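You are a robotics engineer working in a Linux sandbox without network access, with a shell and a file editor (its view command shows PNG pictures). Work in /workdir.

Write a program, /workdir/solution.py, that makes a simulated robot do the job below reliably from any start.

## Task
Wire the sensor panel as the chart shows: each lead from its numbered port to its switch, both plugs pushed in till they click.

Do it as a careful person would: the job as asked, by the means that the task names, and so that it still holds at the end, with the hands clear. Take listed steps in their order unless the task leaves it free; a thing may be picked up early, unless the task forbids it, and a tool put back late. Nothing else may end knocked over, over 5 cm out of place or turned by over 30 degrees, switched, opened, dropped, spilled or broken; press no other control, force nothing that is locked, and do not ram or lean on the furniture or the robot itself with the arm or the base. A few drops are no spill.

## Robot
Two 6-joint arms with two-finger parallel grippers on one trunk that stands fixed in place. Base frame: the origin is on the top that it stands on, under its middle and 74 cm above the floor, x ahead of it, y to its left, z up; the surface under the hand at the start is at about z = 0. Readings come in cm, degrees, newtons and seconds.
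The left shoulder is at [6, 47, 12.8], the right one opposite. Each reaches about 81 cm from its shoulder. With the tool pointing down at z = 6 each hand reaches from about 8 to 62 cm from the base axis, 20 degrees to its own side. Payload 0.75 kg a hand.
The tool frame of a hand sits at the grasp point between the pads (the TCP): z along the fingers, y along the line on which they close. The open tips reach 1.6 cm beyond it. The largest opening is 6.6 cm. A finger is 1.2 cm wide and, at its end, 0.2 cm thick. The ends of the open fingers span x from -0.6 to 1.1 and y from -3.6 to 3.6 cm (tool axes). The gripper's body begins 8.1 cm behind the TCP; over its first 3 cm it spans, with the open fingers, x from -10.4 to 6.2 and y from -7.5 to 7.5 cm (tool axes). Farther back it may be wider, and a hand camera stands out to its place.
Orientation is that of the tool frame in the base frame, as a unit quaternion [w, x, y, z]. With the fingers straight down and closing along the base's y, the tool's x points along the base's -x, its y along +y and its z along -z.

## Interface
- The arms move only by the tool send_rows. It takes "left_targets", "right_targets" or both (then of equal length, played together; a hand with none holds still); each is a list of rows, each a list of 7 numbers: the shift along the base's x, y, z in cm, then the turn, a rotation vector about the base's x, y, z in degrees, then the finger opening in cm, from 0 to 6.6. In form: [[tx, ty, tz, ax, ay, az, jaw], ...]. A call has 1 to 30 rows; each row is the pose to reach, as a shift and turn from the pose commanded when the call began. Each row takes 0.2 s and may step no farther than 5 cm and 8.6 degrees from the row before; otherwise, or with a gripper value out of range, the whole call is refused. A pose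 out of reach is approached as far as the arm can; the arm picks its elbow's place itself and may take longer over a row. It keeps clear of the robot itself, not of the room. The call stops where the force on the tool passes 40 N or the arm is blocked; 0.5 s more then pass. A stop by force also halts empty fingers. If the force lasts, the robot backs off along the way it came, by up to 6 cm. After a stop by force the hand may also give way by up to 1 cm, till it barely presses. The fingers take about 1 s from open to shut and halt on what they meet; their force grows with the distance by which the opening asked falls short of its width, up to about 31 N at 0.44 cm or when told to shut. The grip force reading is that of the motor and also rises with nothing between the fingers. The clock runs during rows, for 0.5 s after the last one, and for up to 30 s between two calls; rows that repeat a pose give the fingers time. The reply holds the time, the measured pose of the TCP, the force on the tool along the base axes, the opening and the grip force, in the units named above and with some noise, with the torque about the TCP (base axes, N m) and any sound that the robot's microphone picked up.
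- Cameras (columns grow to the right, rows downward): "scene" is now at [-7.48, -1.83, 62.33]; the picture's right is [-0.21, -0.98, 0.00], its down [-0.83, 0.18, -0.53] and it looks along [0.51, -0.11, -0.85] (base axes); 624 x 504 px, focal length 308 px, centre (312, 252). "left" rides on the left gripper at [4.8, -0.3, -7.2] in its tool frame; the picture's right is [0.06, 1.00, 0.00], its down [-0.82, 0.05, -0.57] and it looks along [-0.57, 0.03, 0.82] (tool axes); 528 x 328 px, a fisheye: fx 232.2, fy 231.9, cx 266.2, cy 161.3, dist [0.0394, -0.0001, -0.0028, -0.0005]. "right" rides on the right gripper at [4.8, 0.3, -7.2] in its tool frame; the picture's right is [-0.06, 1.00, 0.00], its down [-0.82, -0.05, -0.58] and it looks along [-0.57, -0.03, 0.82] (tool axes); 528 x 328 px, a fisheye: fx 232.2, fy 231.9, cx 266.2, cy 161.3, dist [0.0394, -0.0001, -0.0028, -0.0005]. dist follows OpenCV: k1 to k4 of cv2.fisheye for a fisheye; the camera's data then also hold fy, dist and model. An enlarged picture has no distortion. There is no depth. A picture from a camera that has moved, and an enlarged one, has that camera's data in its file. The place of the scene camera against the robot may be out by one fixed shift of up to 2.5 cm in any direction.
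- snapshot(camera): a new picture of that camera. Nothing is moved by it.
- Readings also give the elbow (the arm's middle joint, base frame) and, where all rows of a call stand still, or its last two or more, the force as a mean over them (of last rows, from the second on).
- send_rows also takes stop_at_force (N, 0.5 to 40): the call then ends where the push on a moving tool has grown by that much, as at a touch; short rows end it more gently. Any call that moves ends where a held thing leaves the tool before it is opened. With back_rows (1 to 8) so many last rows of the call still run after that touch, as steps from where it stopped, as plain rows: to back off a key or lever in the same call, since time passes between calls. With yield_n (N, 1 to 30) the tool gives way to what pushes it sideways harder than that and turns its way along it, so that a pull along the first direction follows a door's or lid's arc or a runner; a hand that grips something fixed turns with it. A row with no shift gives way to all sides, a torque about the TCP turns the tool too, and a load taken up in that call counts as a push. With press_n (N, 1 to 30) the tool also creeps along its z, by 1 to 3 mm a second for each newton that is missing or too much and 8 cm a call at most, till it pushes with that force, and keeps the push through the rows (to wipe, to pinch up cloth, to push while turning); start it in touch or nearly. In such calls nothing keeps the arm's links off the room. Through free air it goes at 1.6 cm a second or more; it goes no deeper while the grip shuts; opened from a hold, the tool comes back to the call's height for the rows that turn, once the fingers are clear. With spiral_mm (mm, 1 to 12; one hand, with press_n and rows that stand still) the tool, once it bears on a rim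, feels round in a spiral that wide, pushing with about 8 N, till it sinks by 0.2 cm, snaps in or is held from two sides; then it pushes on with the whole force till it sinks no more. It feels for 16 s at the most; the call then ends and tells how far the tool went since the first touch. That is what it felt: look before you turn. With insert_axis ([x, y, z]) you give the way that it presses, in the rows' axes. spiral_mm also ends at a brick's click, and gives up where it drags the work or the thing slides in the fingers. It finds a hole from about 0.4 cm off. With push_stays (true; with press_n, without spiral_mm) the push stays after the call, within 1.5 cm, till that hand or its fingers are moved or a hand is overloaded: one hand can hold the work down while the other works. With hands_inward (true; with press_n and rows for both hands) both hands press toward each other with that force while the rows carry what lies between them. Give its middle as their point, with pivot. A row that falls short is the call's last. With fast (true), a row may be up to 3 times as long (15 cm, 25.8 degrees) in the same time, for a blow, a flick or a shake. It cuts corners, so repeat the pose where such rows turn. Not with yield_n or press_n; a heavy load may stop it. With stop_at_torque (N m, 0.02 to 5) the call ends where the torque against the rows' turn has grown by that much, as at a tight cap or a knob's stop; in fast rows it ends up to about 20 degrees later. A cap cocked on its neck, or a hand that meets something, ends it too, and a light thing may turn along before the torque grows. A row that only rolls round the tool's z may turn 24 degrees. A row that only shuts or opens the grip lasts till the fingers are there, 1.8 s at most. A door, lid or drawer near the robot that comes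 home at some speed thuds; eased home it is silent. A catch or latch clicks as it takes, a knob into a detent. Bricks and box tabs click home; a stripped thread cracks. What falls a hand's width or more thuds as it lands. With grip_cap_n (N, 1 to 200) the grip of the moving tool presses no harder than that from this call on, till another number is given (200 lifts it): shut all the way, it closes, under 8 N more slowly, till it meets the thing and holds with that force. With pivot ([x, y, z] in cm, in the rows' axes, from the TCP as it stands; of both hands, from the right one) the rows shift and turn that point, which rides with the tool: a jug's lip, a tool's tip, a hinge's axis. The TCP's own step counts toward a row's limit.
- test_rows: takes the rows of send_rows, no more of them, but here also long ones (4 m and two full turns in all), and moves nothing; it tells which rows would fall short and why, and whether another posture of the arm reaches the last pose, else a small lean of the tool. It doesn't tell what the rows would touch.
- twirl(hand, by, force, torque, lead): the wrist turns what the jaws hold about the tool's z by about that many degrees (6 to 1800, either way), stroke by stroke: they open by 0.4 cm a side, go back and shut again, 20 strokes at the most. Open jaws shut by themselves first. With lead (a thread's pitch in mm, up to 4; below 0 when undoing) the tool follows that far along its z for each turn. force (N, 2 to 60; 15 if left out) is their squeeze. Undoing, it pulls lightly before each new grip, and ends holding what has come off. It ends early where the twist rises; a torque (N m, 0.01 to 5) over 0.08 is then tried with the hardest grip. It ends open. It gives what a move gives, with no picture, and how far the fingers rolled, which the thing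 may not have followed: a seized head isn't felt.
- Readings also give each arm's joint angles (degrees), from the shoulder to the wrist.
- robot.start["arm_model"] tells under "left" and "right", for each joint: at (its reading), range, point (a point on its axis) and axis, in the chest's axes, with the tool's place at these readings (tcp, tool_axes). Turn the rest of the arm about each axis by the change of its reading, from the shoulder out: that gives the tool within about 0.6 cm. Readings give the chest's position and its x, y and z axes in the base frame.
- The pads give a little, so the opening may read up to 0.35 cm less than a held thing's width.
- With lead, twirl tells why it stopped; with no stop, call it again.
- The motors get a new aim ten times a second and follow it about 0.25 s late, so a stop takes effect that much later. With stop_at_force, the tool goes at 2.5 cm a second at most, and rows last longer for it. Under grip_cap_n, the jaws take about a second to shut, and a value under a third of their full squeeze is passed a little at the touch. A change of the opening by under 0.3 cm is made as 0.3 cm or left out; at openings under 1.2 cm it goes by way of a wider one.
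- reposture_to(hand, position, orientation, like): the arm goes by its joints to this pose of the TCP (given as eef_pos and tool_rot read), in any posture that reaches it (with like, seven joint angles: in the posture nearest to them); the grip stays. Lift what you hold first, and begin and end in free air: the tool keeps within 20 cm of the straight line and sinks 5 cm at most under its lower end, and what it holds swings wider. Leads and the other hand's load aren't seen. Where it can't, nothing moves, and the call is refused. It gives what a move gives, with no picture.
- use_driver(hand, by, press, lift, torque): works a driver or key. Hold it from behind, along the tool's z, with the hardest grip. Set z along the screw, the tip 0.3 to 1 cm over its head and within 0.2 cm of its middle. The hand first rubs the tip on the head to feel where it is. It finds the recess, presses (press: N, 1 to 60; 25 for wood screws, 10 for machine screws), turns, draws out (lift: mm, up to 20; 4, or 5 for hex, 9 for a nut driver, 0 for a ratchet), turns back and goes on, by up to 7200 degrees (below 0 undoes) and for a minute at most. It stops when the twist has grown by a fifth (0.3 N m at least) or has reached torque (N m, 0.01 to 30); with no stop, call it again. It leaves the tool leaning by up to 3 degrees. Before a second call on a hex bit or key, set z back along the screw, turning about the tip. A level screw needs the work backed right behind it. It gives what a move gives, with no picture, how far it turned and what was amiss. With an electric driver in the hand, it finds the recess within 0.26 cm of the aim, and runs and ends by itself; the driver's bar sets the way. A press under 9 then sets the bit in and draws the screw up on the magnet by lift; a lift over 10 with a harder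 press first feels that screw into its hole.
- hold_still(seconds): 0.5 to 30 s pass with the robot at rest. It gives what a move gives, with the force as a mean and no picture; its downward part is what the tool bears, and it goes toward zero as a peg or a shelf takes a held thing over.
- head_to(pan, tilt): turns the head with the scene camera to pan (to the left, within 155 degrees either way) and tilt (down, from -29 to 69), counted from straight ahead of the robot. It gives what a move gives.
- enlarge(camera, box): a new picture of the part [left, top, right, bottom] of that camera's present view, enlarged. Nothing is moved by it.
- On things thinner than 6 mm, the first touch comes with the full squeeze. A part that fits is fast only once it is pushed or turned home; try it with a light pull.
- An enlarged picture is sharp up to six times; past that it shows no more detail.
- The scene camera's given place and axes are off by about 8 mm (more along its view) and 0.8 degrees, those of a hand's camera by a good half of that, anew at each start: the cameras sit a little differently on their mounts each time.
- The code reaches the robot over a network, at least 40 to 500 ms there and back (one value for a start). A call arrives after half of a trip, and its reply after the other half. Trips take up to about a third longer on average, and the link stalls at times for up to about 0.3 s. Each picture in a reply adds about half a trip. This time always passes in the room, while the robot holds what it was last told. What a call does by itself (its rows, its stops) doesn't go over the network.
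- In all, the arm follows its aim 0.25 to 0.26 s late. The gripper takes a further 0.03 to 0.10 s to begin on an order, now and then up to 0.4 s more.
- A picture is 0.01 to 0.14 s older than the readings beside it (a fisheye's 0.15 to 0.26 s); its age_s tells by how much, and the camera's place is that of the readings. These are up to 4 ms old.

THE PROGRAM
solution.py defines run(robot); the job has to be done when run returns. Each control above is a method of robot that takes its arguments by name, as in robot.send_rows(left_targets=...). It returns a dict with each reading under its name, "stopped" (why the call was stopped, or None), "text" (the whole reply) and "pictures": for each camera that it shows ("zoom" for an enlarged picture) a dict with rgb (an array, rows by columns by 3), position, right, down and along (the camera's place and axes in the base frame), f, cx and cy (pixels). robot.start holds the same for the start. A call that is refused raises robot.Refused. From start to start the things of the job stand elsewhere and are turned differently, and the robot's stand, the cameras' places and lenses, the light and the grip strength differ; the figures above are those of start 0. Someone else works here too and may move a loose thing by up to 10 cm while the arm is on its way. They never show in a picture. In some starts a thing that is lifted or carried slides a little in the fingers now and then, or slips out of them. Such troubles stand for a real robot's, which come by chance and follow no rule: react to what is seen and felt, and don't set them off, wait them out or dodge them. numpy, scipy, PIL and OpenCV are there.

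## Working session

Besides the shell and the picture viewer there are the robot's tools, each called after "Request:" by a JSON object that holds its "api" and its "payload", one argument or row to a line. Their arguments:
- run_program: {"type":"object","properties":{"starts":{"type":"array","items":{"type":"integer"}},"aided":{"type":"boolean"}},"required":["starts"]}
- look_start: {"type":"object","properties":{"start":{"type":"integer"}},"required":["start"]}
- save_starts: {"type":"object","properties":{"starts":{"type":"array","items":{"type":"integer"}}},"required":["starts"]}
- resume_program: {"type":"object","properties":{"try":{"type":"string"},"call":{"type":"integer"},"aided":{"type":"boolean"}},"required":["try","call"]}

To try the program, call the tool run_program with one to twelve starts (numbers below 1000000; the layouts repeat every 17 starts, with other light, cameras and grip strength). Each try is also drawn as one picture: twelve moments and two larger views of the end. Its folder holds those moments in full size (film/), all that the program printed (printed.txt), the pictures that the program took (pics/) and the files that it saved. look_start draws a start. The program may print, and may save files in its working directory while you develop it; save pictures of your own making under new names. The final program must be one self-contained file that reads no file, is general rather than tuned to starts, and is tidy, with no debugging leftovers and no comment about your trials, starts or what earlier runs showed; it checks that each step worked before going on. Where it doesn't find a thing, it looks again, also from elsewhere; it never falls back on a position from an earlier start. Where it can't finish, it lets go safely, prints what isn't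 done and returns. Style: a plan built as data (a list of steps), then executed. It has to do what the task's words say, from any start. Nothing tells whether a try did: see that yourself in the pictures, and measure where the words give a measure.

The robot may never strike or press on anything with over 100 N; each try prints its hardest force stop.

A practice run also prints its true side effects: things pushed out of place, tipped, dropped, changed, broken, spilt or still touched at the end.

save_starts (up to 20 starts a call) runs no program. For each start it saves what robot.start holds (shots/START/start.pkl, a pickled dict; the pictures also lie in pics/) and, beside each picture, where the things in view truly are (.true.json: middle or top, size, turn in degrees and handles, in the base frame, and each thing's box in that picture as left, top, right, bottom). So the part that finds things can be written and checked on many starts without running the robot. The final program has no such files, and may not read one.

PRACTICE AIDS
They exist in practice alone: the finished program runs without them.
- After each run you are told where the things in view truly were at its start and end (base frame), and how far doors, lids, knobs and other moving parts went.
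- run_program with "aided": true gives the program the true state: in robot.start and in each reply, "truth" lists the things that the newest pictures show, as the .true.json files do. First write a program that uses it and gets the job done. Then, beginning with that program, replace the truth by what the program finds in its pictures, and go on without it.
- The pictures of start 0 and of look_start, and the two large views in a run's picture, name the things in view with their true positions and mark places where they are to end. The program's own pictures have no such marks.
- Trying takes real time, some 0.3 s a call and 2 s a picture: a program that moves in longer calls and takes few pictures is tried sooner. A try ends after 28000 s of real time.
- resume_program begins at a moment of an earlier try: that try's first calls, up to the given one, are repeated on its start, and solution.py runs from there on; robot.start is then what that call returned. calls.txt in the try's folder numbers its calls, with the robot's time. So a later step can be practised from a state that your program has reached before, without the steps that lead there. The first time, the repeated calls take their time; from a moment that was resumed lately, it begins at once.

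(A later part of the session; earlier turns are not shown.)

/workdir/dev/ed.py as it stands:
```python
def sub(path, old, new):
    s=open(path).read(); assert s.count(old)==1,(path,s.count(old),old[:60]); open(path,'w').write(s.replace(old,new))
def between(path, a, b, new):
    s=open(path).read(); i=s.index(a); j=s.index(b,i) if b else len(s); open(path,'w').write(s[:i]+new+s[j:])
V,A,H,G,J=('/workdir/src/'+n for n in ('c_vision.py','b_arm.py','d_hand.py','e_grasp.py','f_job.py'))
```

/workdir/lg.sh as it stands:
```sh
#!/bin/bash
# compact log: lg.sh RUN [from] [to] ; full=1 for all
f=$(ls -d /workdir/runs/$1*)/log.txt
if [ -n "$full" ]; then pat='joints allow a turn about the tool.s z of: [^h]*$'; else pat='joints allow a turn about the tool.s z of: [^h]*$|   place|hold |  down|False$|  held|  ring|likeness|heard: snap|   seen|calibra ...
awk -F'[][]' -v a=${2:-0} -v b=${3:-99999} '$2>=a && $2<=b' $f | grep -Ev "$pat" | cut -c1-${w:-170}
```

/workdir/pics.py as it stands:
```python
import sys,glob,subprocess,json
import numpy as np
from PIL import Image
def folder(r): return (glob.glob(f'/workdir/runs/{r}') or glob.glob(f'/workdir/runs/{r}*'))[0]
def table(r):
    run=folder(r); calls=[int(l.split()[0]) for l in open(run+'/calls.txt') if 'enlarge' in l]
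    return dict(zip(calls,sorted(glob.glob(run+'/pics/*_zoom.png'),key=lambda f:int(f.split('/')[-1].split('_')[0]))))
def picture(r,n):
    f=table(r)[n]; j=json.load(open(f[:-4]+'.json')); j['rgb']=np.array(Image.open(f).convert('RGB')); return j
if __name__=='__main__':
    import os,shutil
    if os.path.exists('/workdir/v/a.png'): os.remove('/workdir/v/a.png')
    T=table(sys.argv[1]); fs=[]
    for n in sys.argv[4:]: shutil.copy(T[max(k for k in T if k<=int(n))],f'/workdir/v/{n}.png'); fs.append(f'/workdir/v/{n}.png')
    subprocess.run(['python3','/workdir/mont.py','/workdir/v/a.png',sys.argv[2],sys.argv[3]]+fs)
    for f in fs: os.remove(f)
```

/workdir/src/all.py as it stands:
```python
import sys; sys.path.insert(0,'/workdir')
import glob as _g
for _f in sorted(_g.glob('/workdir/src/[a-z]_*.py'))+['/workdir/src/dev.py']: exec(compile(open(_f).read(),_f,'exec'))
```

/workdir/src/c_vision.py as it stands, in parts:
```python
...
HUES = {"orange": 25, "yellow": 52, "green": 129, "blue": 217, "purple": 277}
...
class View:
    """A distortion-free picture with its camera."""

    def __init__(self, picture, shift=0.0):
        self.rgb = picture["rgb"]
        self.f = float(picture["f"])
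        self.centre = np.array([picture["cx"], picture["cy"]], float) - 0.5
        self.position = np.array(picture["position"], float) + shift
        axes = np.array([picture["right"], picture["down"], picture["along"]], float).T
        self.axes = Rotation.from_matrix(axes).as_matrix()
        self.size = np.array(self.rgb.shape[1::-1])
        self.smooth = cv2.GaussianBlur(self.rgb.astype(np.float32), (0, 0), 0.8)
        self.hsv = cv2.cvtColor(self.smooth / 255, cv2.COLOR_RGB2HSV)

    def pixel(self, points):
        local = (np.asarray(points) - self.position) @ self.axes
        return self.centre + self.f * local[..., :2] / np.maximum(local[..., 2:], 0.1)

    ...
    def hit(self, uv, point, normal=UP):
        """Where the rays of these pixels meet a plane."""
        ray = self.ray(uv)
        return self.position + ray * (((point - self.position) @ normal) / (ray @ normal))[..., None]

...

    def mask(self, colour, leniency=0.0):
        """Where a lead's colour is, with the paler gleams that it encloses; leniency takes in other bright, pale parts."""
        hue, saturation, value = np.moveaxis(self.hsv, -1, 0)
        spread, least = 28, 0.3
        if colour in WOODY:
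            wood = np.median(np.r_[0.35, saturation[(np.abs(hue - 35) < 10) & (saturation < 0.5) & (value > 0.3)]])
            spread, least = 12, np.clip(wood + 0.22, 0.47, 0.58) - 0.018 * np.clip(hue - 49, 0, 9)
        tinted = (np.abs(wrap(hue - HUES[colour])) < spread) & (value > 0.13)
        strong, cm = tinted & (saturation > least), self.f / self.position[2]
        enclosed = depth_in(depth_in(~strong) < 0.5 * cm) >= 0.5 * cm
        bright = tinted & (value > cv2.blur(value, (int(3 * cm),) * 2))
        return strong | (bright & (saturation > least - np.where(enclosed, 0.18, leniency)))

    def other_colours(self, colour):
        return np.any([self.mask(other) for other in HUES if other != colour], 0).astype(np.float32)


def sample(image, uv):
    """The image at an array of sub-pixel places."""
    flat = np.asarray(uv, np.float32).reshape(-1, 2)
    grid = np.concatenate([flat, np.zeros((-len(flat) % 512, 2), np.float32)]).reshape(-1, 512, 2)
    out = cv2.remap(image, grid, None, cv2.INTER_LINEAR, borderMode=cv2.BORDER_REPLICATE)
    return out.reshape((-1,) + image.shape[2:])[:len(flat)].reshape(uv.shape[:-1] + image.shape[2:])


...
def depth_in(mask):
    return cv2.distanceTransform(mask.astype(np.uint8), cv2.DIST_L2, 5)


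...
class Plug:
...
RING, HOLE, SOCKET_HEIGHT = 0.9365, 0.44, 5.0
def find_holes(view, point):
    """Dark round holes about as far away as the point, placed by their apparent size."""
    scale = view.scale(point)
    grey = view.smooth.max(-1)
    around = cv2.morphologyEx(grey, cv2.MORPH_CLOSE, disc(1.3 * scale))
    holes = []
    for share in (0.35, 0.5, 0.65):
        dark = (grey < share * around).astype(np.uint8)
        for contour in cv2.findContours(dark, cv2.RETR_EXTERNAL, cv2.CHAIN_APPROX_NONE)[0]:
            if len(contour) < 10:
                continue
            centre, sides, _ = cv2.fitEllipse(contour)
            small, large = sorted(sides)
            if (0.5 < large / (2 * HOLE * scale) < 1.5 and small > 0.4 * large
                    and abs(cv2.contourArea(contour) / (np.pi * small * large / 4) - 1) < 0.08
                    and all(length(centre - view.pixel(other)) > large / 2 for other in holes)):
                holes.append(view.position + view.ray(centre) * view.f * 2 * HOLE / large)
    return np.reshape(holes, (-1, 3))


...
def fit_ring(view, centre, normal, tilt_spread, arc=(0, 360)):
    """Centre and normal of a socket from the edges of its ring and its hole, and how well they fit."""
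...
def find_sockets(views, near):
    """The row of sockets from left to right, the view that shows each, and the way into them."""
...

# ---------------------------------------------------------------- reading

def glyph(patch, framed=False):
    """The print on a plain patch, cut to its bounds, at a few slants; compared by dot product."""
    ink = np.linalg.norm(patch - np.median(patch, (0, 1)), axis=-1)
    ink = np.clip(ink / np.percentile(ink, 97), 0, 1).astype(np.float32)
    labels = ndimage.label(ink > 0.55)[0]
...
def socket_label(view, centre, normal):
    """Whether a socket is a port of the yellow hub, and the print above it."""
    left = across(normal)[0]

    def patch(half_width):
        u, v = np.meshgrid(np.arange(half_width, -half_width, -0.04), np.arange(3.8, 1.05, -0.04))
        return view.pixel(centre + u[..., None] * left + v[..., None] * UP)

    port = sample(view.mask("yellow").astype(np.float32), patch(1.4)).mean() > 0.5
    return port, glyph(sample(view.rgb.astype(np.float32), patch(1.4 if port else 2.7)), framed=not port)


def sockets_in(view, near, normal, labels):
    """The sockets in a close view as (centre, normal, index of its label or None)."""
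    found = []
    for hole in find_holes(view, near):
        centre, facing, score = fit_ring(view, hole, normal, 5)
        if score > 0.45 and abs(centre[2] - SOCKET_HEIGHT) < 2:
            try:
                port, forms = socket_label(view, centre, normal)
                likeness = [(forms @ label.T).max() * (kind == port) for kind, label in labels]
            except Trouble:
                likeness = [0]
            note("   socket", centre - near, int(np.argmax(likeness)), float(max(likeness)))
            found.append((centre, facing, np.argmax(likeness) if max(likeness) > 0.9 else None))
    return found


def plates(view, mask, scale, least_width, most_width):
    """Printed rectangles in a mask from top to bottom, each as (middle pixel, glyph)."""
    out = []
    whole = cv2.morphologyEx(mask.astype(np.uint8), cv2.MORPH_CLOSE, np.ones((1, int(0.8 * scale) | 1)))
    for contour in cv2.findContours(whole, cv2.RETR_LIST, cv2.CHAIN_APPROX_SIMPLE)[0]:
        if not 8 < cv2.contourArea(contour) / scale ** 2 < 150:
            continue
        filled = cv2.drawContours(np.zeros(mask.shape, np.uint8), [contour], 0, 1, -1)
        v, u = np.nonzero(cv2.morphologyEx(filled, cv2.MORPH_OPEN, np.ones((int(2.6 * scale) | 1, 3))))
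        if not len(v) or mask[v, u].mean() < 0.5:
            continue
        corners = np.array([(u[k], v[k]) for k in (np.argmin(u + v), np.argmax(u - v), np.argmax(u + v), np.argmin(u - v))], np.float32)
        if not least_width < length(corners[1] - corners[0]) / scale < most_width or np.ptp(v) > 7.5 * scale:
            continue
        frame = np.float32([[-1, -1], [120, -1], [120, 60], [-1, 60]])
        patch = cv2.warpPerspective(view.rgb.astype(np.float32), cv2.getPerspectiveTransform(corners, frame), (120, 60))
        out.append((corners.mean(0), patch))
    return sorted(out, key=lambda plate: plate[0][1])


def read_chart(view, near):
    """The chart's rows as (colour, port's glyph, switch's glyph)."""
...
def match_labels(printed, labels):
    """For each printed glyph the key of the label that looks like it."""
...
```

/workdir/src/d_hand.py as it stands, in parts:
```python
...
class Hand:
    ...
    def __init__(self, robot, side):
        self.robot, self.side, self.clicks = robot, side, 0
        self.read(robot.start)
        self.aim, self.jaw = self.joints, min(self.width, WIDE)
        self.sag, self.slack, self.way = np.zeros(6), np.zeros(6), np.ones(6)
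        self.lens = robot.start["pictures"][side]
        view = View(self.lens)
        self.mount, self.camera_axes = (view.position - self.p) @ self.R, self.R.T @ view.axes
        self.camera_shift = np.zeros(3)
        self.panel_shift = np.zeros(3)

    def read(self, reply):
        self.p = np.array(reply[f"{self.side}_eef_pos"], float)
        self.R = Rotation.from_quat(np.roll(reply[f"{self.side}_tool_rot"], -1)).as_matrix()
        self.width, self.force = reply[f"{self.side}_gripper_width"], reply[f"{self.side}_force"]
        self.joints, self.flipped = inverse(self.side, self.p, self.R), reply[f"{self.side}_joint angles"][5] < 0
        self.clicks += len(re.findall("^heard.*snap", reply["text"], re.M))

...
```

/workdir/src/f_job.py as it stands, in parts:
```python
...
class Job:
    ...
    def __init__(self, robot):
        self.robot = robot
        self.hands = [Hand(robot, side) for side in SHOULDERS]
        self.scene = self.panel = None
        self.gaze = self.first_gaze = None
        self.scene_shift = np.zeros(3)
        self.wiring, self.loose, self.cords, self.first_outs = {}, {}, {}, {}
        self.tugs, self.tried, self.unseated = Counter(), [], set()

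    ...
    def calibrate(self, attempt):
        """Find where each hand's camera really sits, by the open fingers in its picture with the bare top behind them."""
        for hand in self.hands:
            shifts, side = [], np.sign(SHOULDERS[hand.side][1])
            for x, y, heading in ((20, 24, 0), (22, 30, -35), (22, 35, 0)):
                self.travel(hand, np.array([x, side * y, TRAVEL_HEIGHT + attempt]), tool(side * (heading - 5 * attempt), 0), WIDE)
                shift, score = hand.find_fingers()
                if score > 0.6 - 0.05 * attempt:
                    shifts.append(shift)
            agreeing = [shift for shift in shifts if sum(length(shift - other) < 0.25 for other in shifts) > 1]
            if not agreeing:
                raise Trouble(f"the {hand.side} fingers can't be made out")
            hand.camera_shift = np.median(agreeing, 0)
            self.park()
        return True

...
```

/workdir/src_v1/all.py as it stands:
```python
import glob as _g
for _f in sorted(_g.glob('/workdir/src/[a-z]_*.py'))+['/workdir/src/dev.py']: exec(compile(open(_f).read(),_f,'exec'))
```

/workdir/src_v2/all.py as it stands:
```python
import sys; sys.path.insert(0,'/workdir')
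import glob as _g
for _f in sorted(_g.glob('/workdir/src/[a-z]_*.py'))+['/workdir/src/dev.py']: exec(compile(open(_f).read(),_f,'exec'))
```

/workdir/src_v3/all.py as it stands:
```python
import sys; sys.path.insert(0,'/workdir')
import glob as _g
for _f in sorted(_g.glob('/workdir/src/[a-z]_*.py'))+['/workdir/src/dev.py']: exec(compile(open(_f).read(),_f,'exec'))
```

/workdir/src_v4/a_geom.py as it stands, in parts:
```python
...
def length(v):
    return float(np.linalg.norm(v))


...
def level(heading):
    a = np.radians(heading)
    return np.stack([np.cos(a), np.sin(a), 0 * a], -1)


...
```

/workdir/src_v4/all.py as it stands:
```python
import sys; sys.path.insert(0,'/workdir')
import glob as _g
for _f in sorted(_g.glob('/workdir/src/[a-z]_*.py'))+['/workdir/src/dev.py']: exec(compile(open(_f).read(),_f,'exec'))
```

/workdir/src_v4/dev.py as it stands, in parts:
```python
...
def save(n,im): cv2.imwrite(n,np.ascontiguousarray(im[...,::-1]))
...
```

```bash
cd /workdir && cat > /tmp/t7.py <<'EOF'
exec(open('/workdir/src/all.py').read())
import pics,re
from PIL import Image
WOOD=np.array([188,161,130.])
def gains(rgb):
    sm=cv2.GaussianBlur(rgb.astype(np.float32),(0,0),1.5); h,s,v=np.moveaxis(cv2.cvtColor(sm/255,cv2.COLOR_RGB2HSV),-1,0)
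    m=(np.abs(h-34)<12)&(s>0.12)&(s<0.5)&(v>0.4); g=WOOD/np.median(sm[m],0); return g/g.mean(), m.mean()
H=lambda c: cv2.cvtColor(np.float32([[c]])/255,cv2.COLOR_RGB2HSV)[0,0]
res={c:[] for c in HUES}; G=[]
for run in sorted(glob.glob('runs/03[2356]_*')):
    r=run.split('/')[-1]; log=open(run+'/log.txt').read(); T=pics.table(r)
    g={s:gains(np.array(Image.open(f'{run}/pics/000_{s}.png').convert('RGB'))) for s in ('left','right','scene')}
    G+=[(*g[s][0],g[s][1]) for s in g]
    for n,c,side in re.findall(r'\[(\d+)\] insert (\w+) \d+ (\w+)',log):
        v=View(pics.picture(r,int(n))) if int(n) in T else None
        if v is None: continue
        m=depth_in(v.mask(c))>12
        if m.sum()<200: continue
        col=np.median(v.smooth[m],0); res[c].append((*H(col),*H(col*g[side][0])))
q=[0,5,50,95,100]
print(np.percentile(G,q,axis=0))
for c in HUES:
    A=np.array(res[c]); print(c,len(A),'raw',*[np.percentile(A[:,k],q) for k in range(3)]); print(c,'   bal',*[np.percentile(A[:,k],q) for k in (3,4)])
EOF
python3 /tmp/t7.py; full=1 ./lg.sh 036_start44 20 60 | cut -c1-150 | head -30; full=1 ./lg.sh 036_start43 0 22 | cut -c1-150;  python3 pics.py 036_start44 3 0.7 29 39 49; cp v/a.png v/b1.png; python3 pics.py 036_start43 3 0.7 2 4 6; cp v/a.png v/b2.png; python3 mont.py v/a.png 1 1 v/b1.png v/b2.png
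```

```text
[[0.89 0.97 0.93 0.01]
 [0.96 0.98 0.97 0.3 ]
 [1.01 0.99 1.   0.4 ]
 [1.06 1.01 1.04 0.49]
 [1.08 1.01 1.11 0.69]]
orange 63 raw [14.04 16.8  22.79 24.94 25.48] [0.8  0.84 0.89 0.93 0.93] [0.38 0.43 0.51 0.65 0.78]
orange    bal [14.79 17.04 22.52 24.52 25.47] [0.8  0.84 0.89 0.93 0.94]
yellow 63 raw [45.64 46.47 48.75 52.42 52.81] [0.85 0.88 0.92 0.95 0.96] [0.38 0.41 0.55 0.67 0.71]
yellow    bal [46.3  46.56 48.31 49.41 49.78] [0.85 0.88 0.92 0.95 0.96]
green 64 raw [121.92 126.21 131.74 134.71 135.27] [0.64 0.66 0.71 0.76 0.78] [0.22 0.28 0.35 0.44 0.49]
green    bal [126.97 128.28 131.63 133.64 134.18] [0.64 0.66 0.71 0.76 0.77]
blue 64 raw [213.92 214.91 216.24 218.37 219.06] [0.71 0.73 0.78 0.83 0.86] [0.32 0.37 0.47 0.59 0.63]
blue    bal [214.22 215.47 216.73 218.41 220.3 ] [0.73 0.74 0.79 0.83 0.85]
purple 63 raw [264.85 269.33 276.45 287.15 295.03] [0.51 0.53 0.59 0.67 0.69] [0.25 0.27 0.4  0.49 0.53]
purple    bal [272.03 272.36 275.64 278.   278.61] [0.52 0.55 0.61 0.67 0.69]
[20] likeness [0.57 0.98 0.62 0.98 0.63 0.99 0.73 0.99 0.74 0.98]
[20] likeness [0.17 0.98 0.29 0.98 0.14 0.92 0.29 0.97 0.24 0.95]
[20] wiring {'orange': (1, 2), 'yellow': (0, 4), 'green': (7, 3), 'blue': (8, 6), 'purple': (9, 5)} [42.85 23.01  5.  ] -0.05
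[20] == measure_panel 0
[23]    socket [ 1.57 -1.73  0.82] 3 0.99
[23]    socket [ 1.07 -5.05  0.98] 4 0.99
[28] !! the right hand doesn't see the sockets
[30] == measure_panel 1
[33]    socket [2.09 4.34 0.71] 1 0.99
[33]    socket [ 1.29 -4.2   0.89] 2 0.99
[33]    socket [ 0.77 -7.44  1.03] 3 0.99
[38] !! the right hand doesn't see the sockets
[40] == measure_panel 2
[43]    socket [2.33 4.43 0.64] 1 0.98
[43]    socket [ 1.4  -4.17  0.88] 2 0.99
[43]    socket [ 0.86 -7.42  1.03] 3 0.98
[48]    socket [ 2.42  7.03 -1.26] 5 0.99
[50] scene shift [ 1.91 -0.18 -0.  ] [array([ 1.4 , -0.01,  0.88]), array([ 2.42, -0.36, -1.26])]
[50] == survey 0
[52]   seat  set()
[52] survey {'o': [(28, -18, -89, 0.99), (29, 28, 90, 0.99)], 'y': [(21, -21, -86, 0.99), (18, 25, 94, 0.99)], 'g': [(44, 20, 81, 0.98), (39, -26, -93
[52] == plug_in green 7 0
[54]   seat  set()
[54] survey {'o': [(28, -18, -89, 0.99), (29, 28, 89, 0.99)], 'y': [(21, -21, -86, 0.99), (18, 25, 94, 0.99)], 'g': [(44, 20, 81, 0.98), (39, -26, -93
[55] pick green right 20 35 15 6.0 gap 5.3
[58]    seen [ 38.16 -27.71   0.76] -97 2 1.0 0.76 shift [-1.09 -0.3   0.  ]
[60]    place [0.15 0.   0.02] [ 0.13 -0.04  0.07] sag [-0.34 -0.27 -0.58  0.63 -0.48 -0.38]
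[0] == calibrate 0
[2] calibrate left [-0.25 -0.68  0.18] 0.59
[4] calibrate left [-0.28 -0.59  0.17] 0.6
[6] calibrate left [-0.27 -0.66  0.2 ] 0.63
[6] !! the left fingers can't be made out
[8] == calibrate 1
[10] calibrate left [-0.26 -0.64  0.18] 0.6
[12] calibrate left [-0.3  -0.56  0.18] 0.6
[14] calibrate left [-0.28 -0.65  0.2 ] 0.6
[17] calibrate right [-0.25 -0.61 -0.09] 0.88
[19] calibrate right [-0.2  -0.59 -0.11] 0.91
[21] calibrate right [-0.29 -0.6  -0.12] 0.88
[22] == read_panel 0
```

View /workdir/v/a.png

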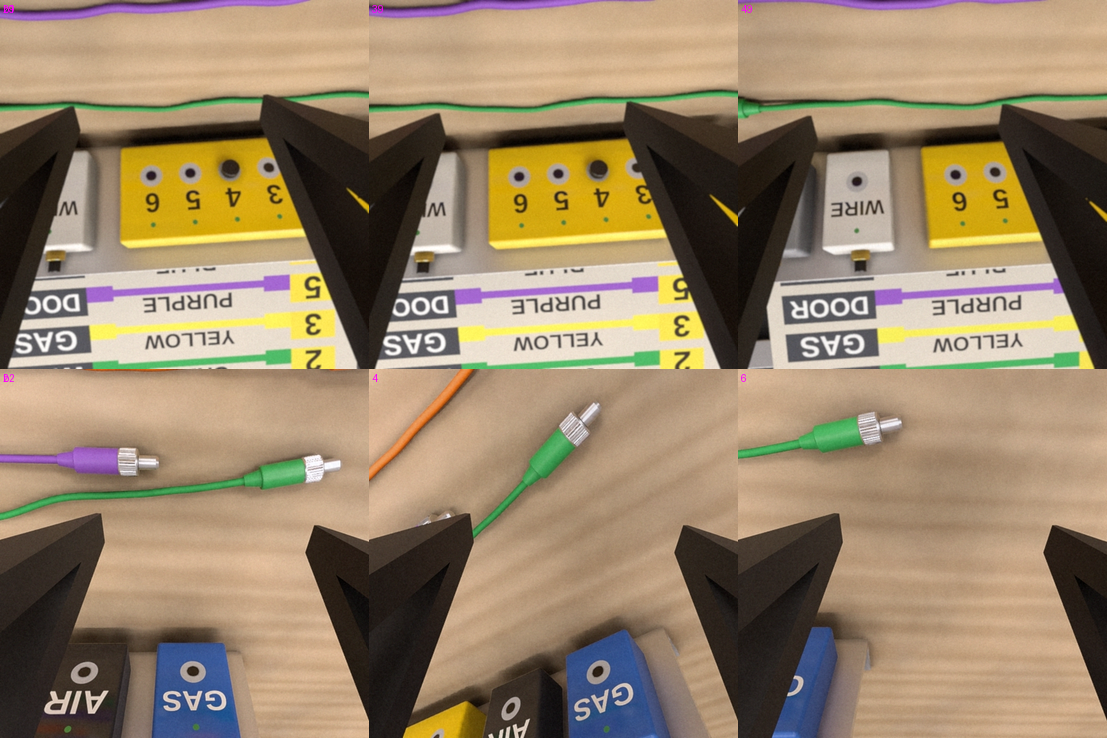

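```bash
cd /workdir && cat > /tmp/t8.py <<'EOF'
exec(open('/workdir/src/all.py').read())
import pics
for n in (28,38,48):
    v=View(pics.picture('036_start44',n)); near=v.hit(v.centre,np.array([43,0,0.]),np.array([1,0,0.]))
    print(n,[(np.round(c,1),round(s,2)) for c,_,s in (fit_ring(v,h,level(0),5) for h in find_holes(v,near))])
EOF
python3 /tmp/t8.py; grep -n "View(" src/*.py; grep -n "HUES\|\.mask(" src/*.py | cut -c1-170
```

```text
28 [(array([ 41.8, -16. ,  11.2]), 0.42), (array([ 53.8, -10.5,   0.1]), 0.36), (array([53.5, -6.5,  0.3]), 0.35), (array([47.9,  1.1,  2.5]), 0.4), (array([ 47.7, -19.8,  13.7]), 0.3), (array([ 48.1, -18.4,  13.7]), 0.36), (array([41.7, -8.3, 15.6]), 0.33), (array([37.8, -4.5,  6.6]), 0.38)]
38 [(array([ 41.5, -15.9,  11.3]), 0.38), (array([ 51.7, -10.5,   1.6]), 0.37), (array([51.1, -6.1,  1.7]), 0.35), (array([ 47.4, -19.7,  13.7]), 0.3), (array([ 49.2, -18.8,  13.8]), 0.34), (array([ 49.7, -17.4,  13.8]), 0.4), (array([42.2, -8.4, 15.7]), 0.33), (array([38. , -4.5,  6.7]), 0.38)]
48 [(array([ 53. , -20.4,   0.9]), 0.33), (array([51.9, -9.1,  0.6]), 0.34), (array([45.8, -6.4,  3.5]), 0.63), (array([ 43.3, -17.5,  11.1]), 0.31), (array([ 41.9, -11.3,  15.7]), 0.32)]
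src/d_hand.py:17:        view = View(self.lens)
src/d_hand.py:125:        return View(reply["pictures"]["zoom"], self.R @ self.camera_shift)
src/f_job.py:72:        return View(self.robot.enlarge(camera="scene", box=[int(b) for b in box])["pictures"]["zoom"], self.scene_shift)
src/f_job.py:79:            self.gaze, self.scene = gaze, View(self.robot.snapshot(camera="scene")["pictures"]["scene"])
src/c_vision.py:3:HUES = {"orange": 25, "yellow": 52, "green": 129, "blue": 217, "purple": 277}
src/c_vision.py:48:        tinted = (np.abs(wrap(hue - HUES[colour])) < spread) & (value > 0.13)
src/c_vision.py:55:        return np.any([self.mask(other) for other in HUES if other != colour], 0).astype(np.float32)
src/c_vision.py:176:    mask, saturation = view.mask(colour), view.hsv[..., 1]
src/c_vision.py:216:    mask = view.mask(colour)
src/c_vision.py:367:    port = sample(view.mask("yellow").astype(np.float32), patch(1.4)).mean() > 0.5
src/c_vision.py:410:    masks = {colour: view.mask(colour).astype(np.float32) for colour in HUES}
src/e_grasp.py:188:    labels = ndimage.label(view.mask(colour, 0.09), np.ones((3, 3)))[0]
src/e_grasp.py:195:    mask = view.mask(colour) & (view.hsv[..., 2] > 0.25 * (colour in WOODY))
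src/f_job.py:101:        yellow = cv2.morphologyEx(self.scene.mask("yellow").astype(np.uint8), cv2.MORPH_OPEN, np.ones((3, 3)))
src/f_job.py:149:            shares = [sample(cv2.dilate(view.mask(panel.plugged[k]).astype(np.float32), disc(0.5 * view.scale(body[0]))), view.pixel(body)).mean()
```

```bash
cd /workdir && cp src/c_vision.py /tmp/c_old2.py && cat > /tmp/e8.py <<'EOF'
exec(open('dev/ed.py').read())
sub(V, '''HUES = {"orange": 25, "yellow": 52, "green": 129, "blue": 217, "purple": 277}
WOODY = ("orange", "yellow")
''', '''HUES = {"orange": (10, 37), "yellow": (40, 70), "green": (101, 157), "blue": (189, 245), "purple": (249, 305)}
WOOD, WOODY = np.array([188.0, 161.0, 130.0]), ("orange", "yellow")
''')
sub(V, '''    def __init__(self, picture, shift=0.0):
        self.rgb = picture["rgb"]
''', '''    def __init__(self, picture, shift=0.0, gains=1.0):
        self.rgb = (picture["rgb"] * gains).astype(np.float32)
''')
sub(V, "cv2.GaussianBlur(self.rgb.astype(np.float32), (0, 0), 0.8)", "cv2.GaussianBlur(self.rgb, (0, 0), 0.8)")
sub(V, "sample(view.rgb.astype(np.float32), patch(", "sample(view.rgb, patch(")
sub(V, "cv2.warpPerspective(view.rgb.astype(np.float32), ", "cv2.warpPerspective(view.rgb, ")
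between(V, "    def mask(self, colour, leniency=0.0):", "    def other_colours", '''    def wood(self):
        hue, saturation, value = np.moveaxis(self.hsv, -1, 0)
        return (np.abs(hue - 34) < 11) & (saturation > 0.12) & (saturation < 0.5) & (value > 0.3)

    def gains(self):
        """The factors for red, green and blue that take out the camera's colour cast, told by the wooden top."""
        gains = WOOD / np.median(np.vstack([WOOD, self.smooth[self.wood()]]), 0)
        return gains / gains.mean()

    def tinted(self, colour, offset=0):
        return (self.hsv[..., 0] > HUES[colour][0] + offset) & (self.hsv[..., 0] < HUES[colour][1] + offset)

    def mask(self, colour, leniency=0.0):
        """Where a lead's colour is, with the paler gleams that it encloses; leniency takes in other bright, pale parts."""
        hue, saturation, value = np.moveaxis(self.hsv, -1, 0)
        tinted, least = self.tinted(colour) & (value > 0.13), 0.3
        if colour in WOODY:
            least = np.clip(np.median(np.r_[0.35, saturation[self.wood()]]) + 0.22, 0.47, 0.58) - 0.018 * np.clip(hue - 49, 0, 9)
        strong, cm = tinted & (saturation > least), self.f / self.position[2]
        enclosed = depth_in(depth_in(~strong) < 0.5 * cm) >= 0.5 * cm
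        bright = tinted & (value > cv2.blur(value, (int(3 * cm),) * 2))
        return strong | (bright & (saturation > least - np.where(enclosed, 0.18, leniency)))

''')
sub(V, "    for share in (0.35, 0.5, 0.65):", "    for share in (0.55, 0.4, 0.7):")
sub(V, '''        centre, facing, score = fit_ring(view, hole, normal, 5)
        if score > 0.45 and abs(centre[2] - SOCKET_HEIGHT) < 2:
''', '''        fits = [fit_ring(view, start, normal, 5) for start in (hole, view.hit(view.pixel(hole), near, normal))]
        centre, facing, score = max(fits, key=lambda fit: fit[2])
        if score > 0.45 and abs(centre[2] - SOCKET_HEIGHT) < 2.5:
''')
sub(V, '''    masks = {colour: view.mask(colour).astype(np.float32) for colour in HUES}
''', '''    masks = {colour: (view.tinted(colour, GLARE) & (view.hsv[..., 1] > 0.28)).astype(np.float32) for colour in HUES}
''')
sub(V, "# ---------------------------------------------------------------- reading\n\n", "# ---------------------------------------------------------------- reading\n\nGLARE = 6  # The bright chart's red is cut off in a picture, which raises its warm hues.\n\n\n")
sub(H, "self.R.T @ view.axes\n", "self.R.T @ view.axes\n        self.gains = view.gains()\n")
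sub(H, "self.R @ self.camera_shift)\n", "self.R @ self.camera_shift, self.gains)\n")
sub(J, '''        return View(self.robot.enlarge(camera="scene", box=[int(b) for b in box])["pictures"]["zoom"], self.scene_shift)
''', '''        reply = self.robot.enlarge(camera="scene", box=[int(b) for b in box])
        return View(reply["pictures"]["zoom"], self.scene_shift, self.scene_gains)
''')
sub(J, '''View(self.robot.snapshot(camera="scene")["pictures"]["scene"])''', '''View(self.robot.snapshot(camera="scene")["pictures"]["scene"], gains=self.scene_gains)''')
sub(J, "        self.scene_shift = np.zeros(3)\n", '''        self.scene_shift, self.scene_gains = np.zeros(3), View(robot.start["pictures"]["scene"]).gains()\n''')
sub(J, "if score > 0.6 - 0.05 * attempt:", "if score > 0.45 - 0.03 * attempt:")
EOF
python3 /tmp/e8.py; cat > /tmp/t9.py <<'EOF'
exec(open('/workdir/src/all.py').read())
import pics,re
from PIL import Image
old=dict(globals()); exec(open('/tmp/c_old2.py').read(),old)
def first(run,s):
    j=json.load(open(f'{run}/pics/000_{s}.json')); j['rgb']=np.array(Image.open(f'{run}/pics/000_{s}.png').convert('RGB')); return j
tot=Counter()
for run in sorted(glob.glob('runs/03[2356]_*')):
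    r=run.split('/')[-1]; log=open(run+'/log.txt').read(); T=pics.table(r); g=View(first(run,'scene')).gains()
    n=int(re.search(r'\[(\d+)\] == read_panel',log)[1]); ks=[k for k in sorted(T) if k>n][:3]
    vs=[View(pics.picture(r,k),0,g) for k in ks]
    m=re.search(r"wiring (\{.*\}) \[(.*)\] (\S+)",log); x=float(m[2].split()[0]) if m else {'036_start39':43,'036_start42':38}[r]
    hub=vs[2].hit(vs[2].centre,np.array([x+17,0,0.]),np.array([1,0,0.])); hub=np.array([x,hub[1],7])
    try:
        found,normal=find_sockets(vs[:2],hub); labels=[socket_label(v,c,normal) for c,v in found]; rows=read_chart(vs[2],hub+[18,0,12])
        cs,ps,ss=zip(*rows); ps=match_labels(ps,{k:f for k,(p,f) in enumerate(labels) if p}); ss=match_labels(ss,{k:f for k,(p,f) in enumerate(labels) if not p})
        w={c:(s,p) for c,p,s in zip(cs,ps,ss)}
    except Trouble as t: print(r,t); continue
    if w!={'orange': (1, 2), 'yellow': (0, 4), 'green': (7, 3), 'blue': (8, 6), 'purple': (9, 5)} or len(found)!=10: print(r,'WRONG',w,len(found))
    tot['ok']+=1
    if not m: continue
    tot['d']=max(tot['d'],length(found[0][0]-np.array(m[2].split(),float)))
    a=int(re.search(r'\[(\d+)\] == measure_panel',log)[1]); b=int(re.search(r'\[(\d+)\] == survey',log)[1])
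    res=[]
    for k in [k for k in T if a<k<=b]:
        p=pics.picture(r,k); side='left' if p['position'][1]>0 else 'right'; v=View(p,0,View(first(run,side)).gains()); ov=old['View'](p)
        near=np.array([x+1.2,v.position[1],5])
        res.append((sum(l is not None for *_,l in old['sockets_in'](ov,near,normal,labels)),sum(l is not None for *_,l in sockets_in(v,near,normal,labels))))
        tot['old']+=res[-1][0]; tot['new']+=res[-1][1]
    if min(b for a,b in res)<2: print(r,res)
print(tot)
EOF
python3 /tmp/t9.py
```

```text
033_start19 WRONG {'orange': (1, 2), 'yellow': (0, 4), 'green': (7, 3), 'purple': (9, 5)} 10
033_start23 [(3, 3), (1, 1)]
035_start18 [(4, 4), (1, 1)]
036_start36 WRONG {'orange': (1, 2)} 10
036_start40 [(4, 4), (1, 1)]
Counter({'new': 200, 'old': 185, 'ok': 33, 'd': 0.025196540731225136})
```

```bash
cd /workdir && cat > /tmp/t10.py <<'EOF'
exec(open('/workdir/src/all.py').read())
import pics,re
from PIL import Image
def first(run,s):
    j=json.load(open(f'{run}/pics/000_{s}.json')); j['rgb']=np.array(Image.open(f'{run}/pics/000_{s}.png').convert('RGB')); return j
ims=[]
for r in ('036_start36','036_start39'):
    run='runs/'+r; log=open(run+'/log.txt').read(); T=pics.table(r); g=View(first(run,'scene')).gains()
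    n=int(re.search(r'\[(\d+)\] == read_panel',log)[1]); k=[k for k in sorted(T) if k>n][2]; v=View(pics.picture(r,k),0,g)
    out=np.zeros(v.rgb.shape,np.uint8)
    for c,col in zip(HUES,[(255,128,0),(255,255,0),(0,255,0),(0,100,255),(200,0,255)]):
        m=v.tinted(c,GLARE)&(v.hsv[...,1]>0.28); out[m]=col; m[340:]=0; m=depth_in(m)>2; print(c,np.median(v.hsv[m],0),end=' ')
    print(g)
    ims.append(np.hstack([np.clip(v.rgb,0,255).astype(np.uint8),out])[60:420])
save('/workdir/v/a.png',np.vstack(ims))
EOF
python3 /tmp/t10.py
```

```text
orange [30.29  0.38  0.55] yellow [47.17  0.8   0.9 ] green [130.77   0.58   0.57] blue [nan nan nan] purple [278.21   0.51   0.63] [0.98 0.98 1.04]
orange [33.05  0.34  0.85] yellow [57.98  0.47  1.01] green [130.59   0.54   0.94] blue [208.94   0.57   1.  ] purple [279.87   0.46   0.99] [1.01 0.99 1.  ]
numpy/_core/fromnumeric.py:3860: RuntimeWarning: Mean of empty slice.
  return _methods._mean(a, axis=axis, dtype=dtype,
numpy/_core/_methods.py:136: RuntimeWarning: invalid value encountered in divide
  ret = um.true_divide(
```

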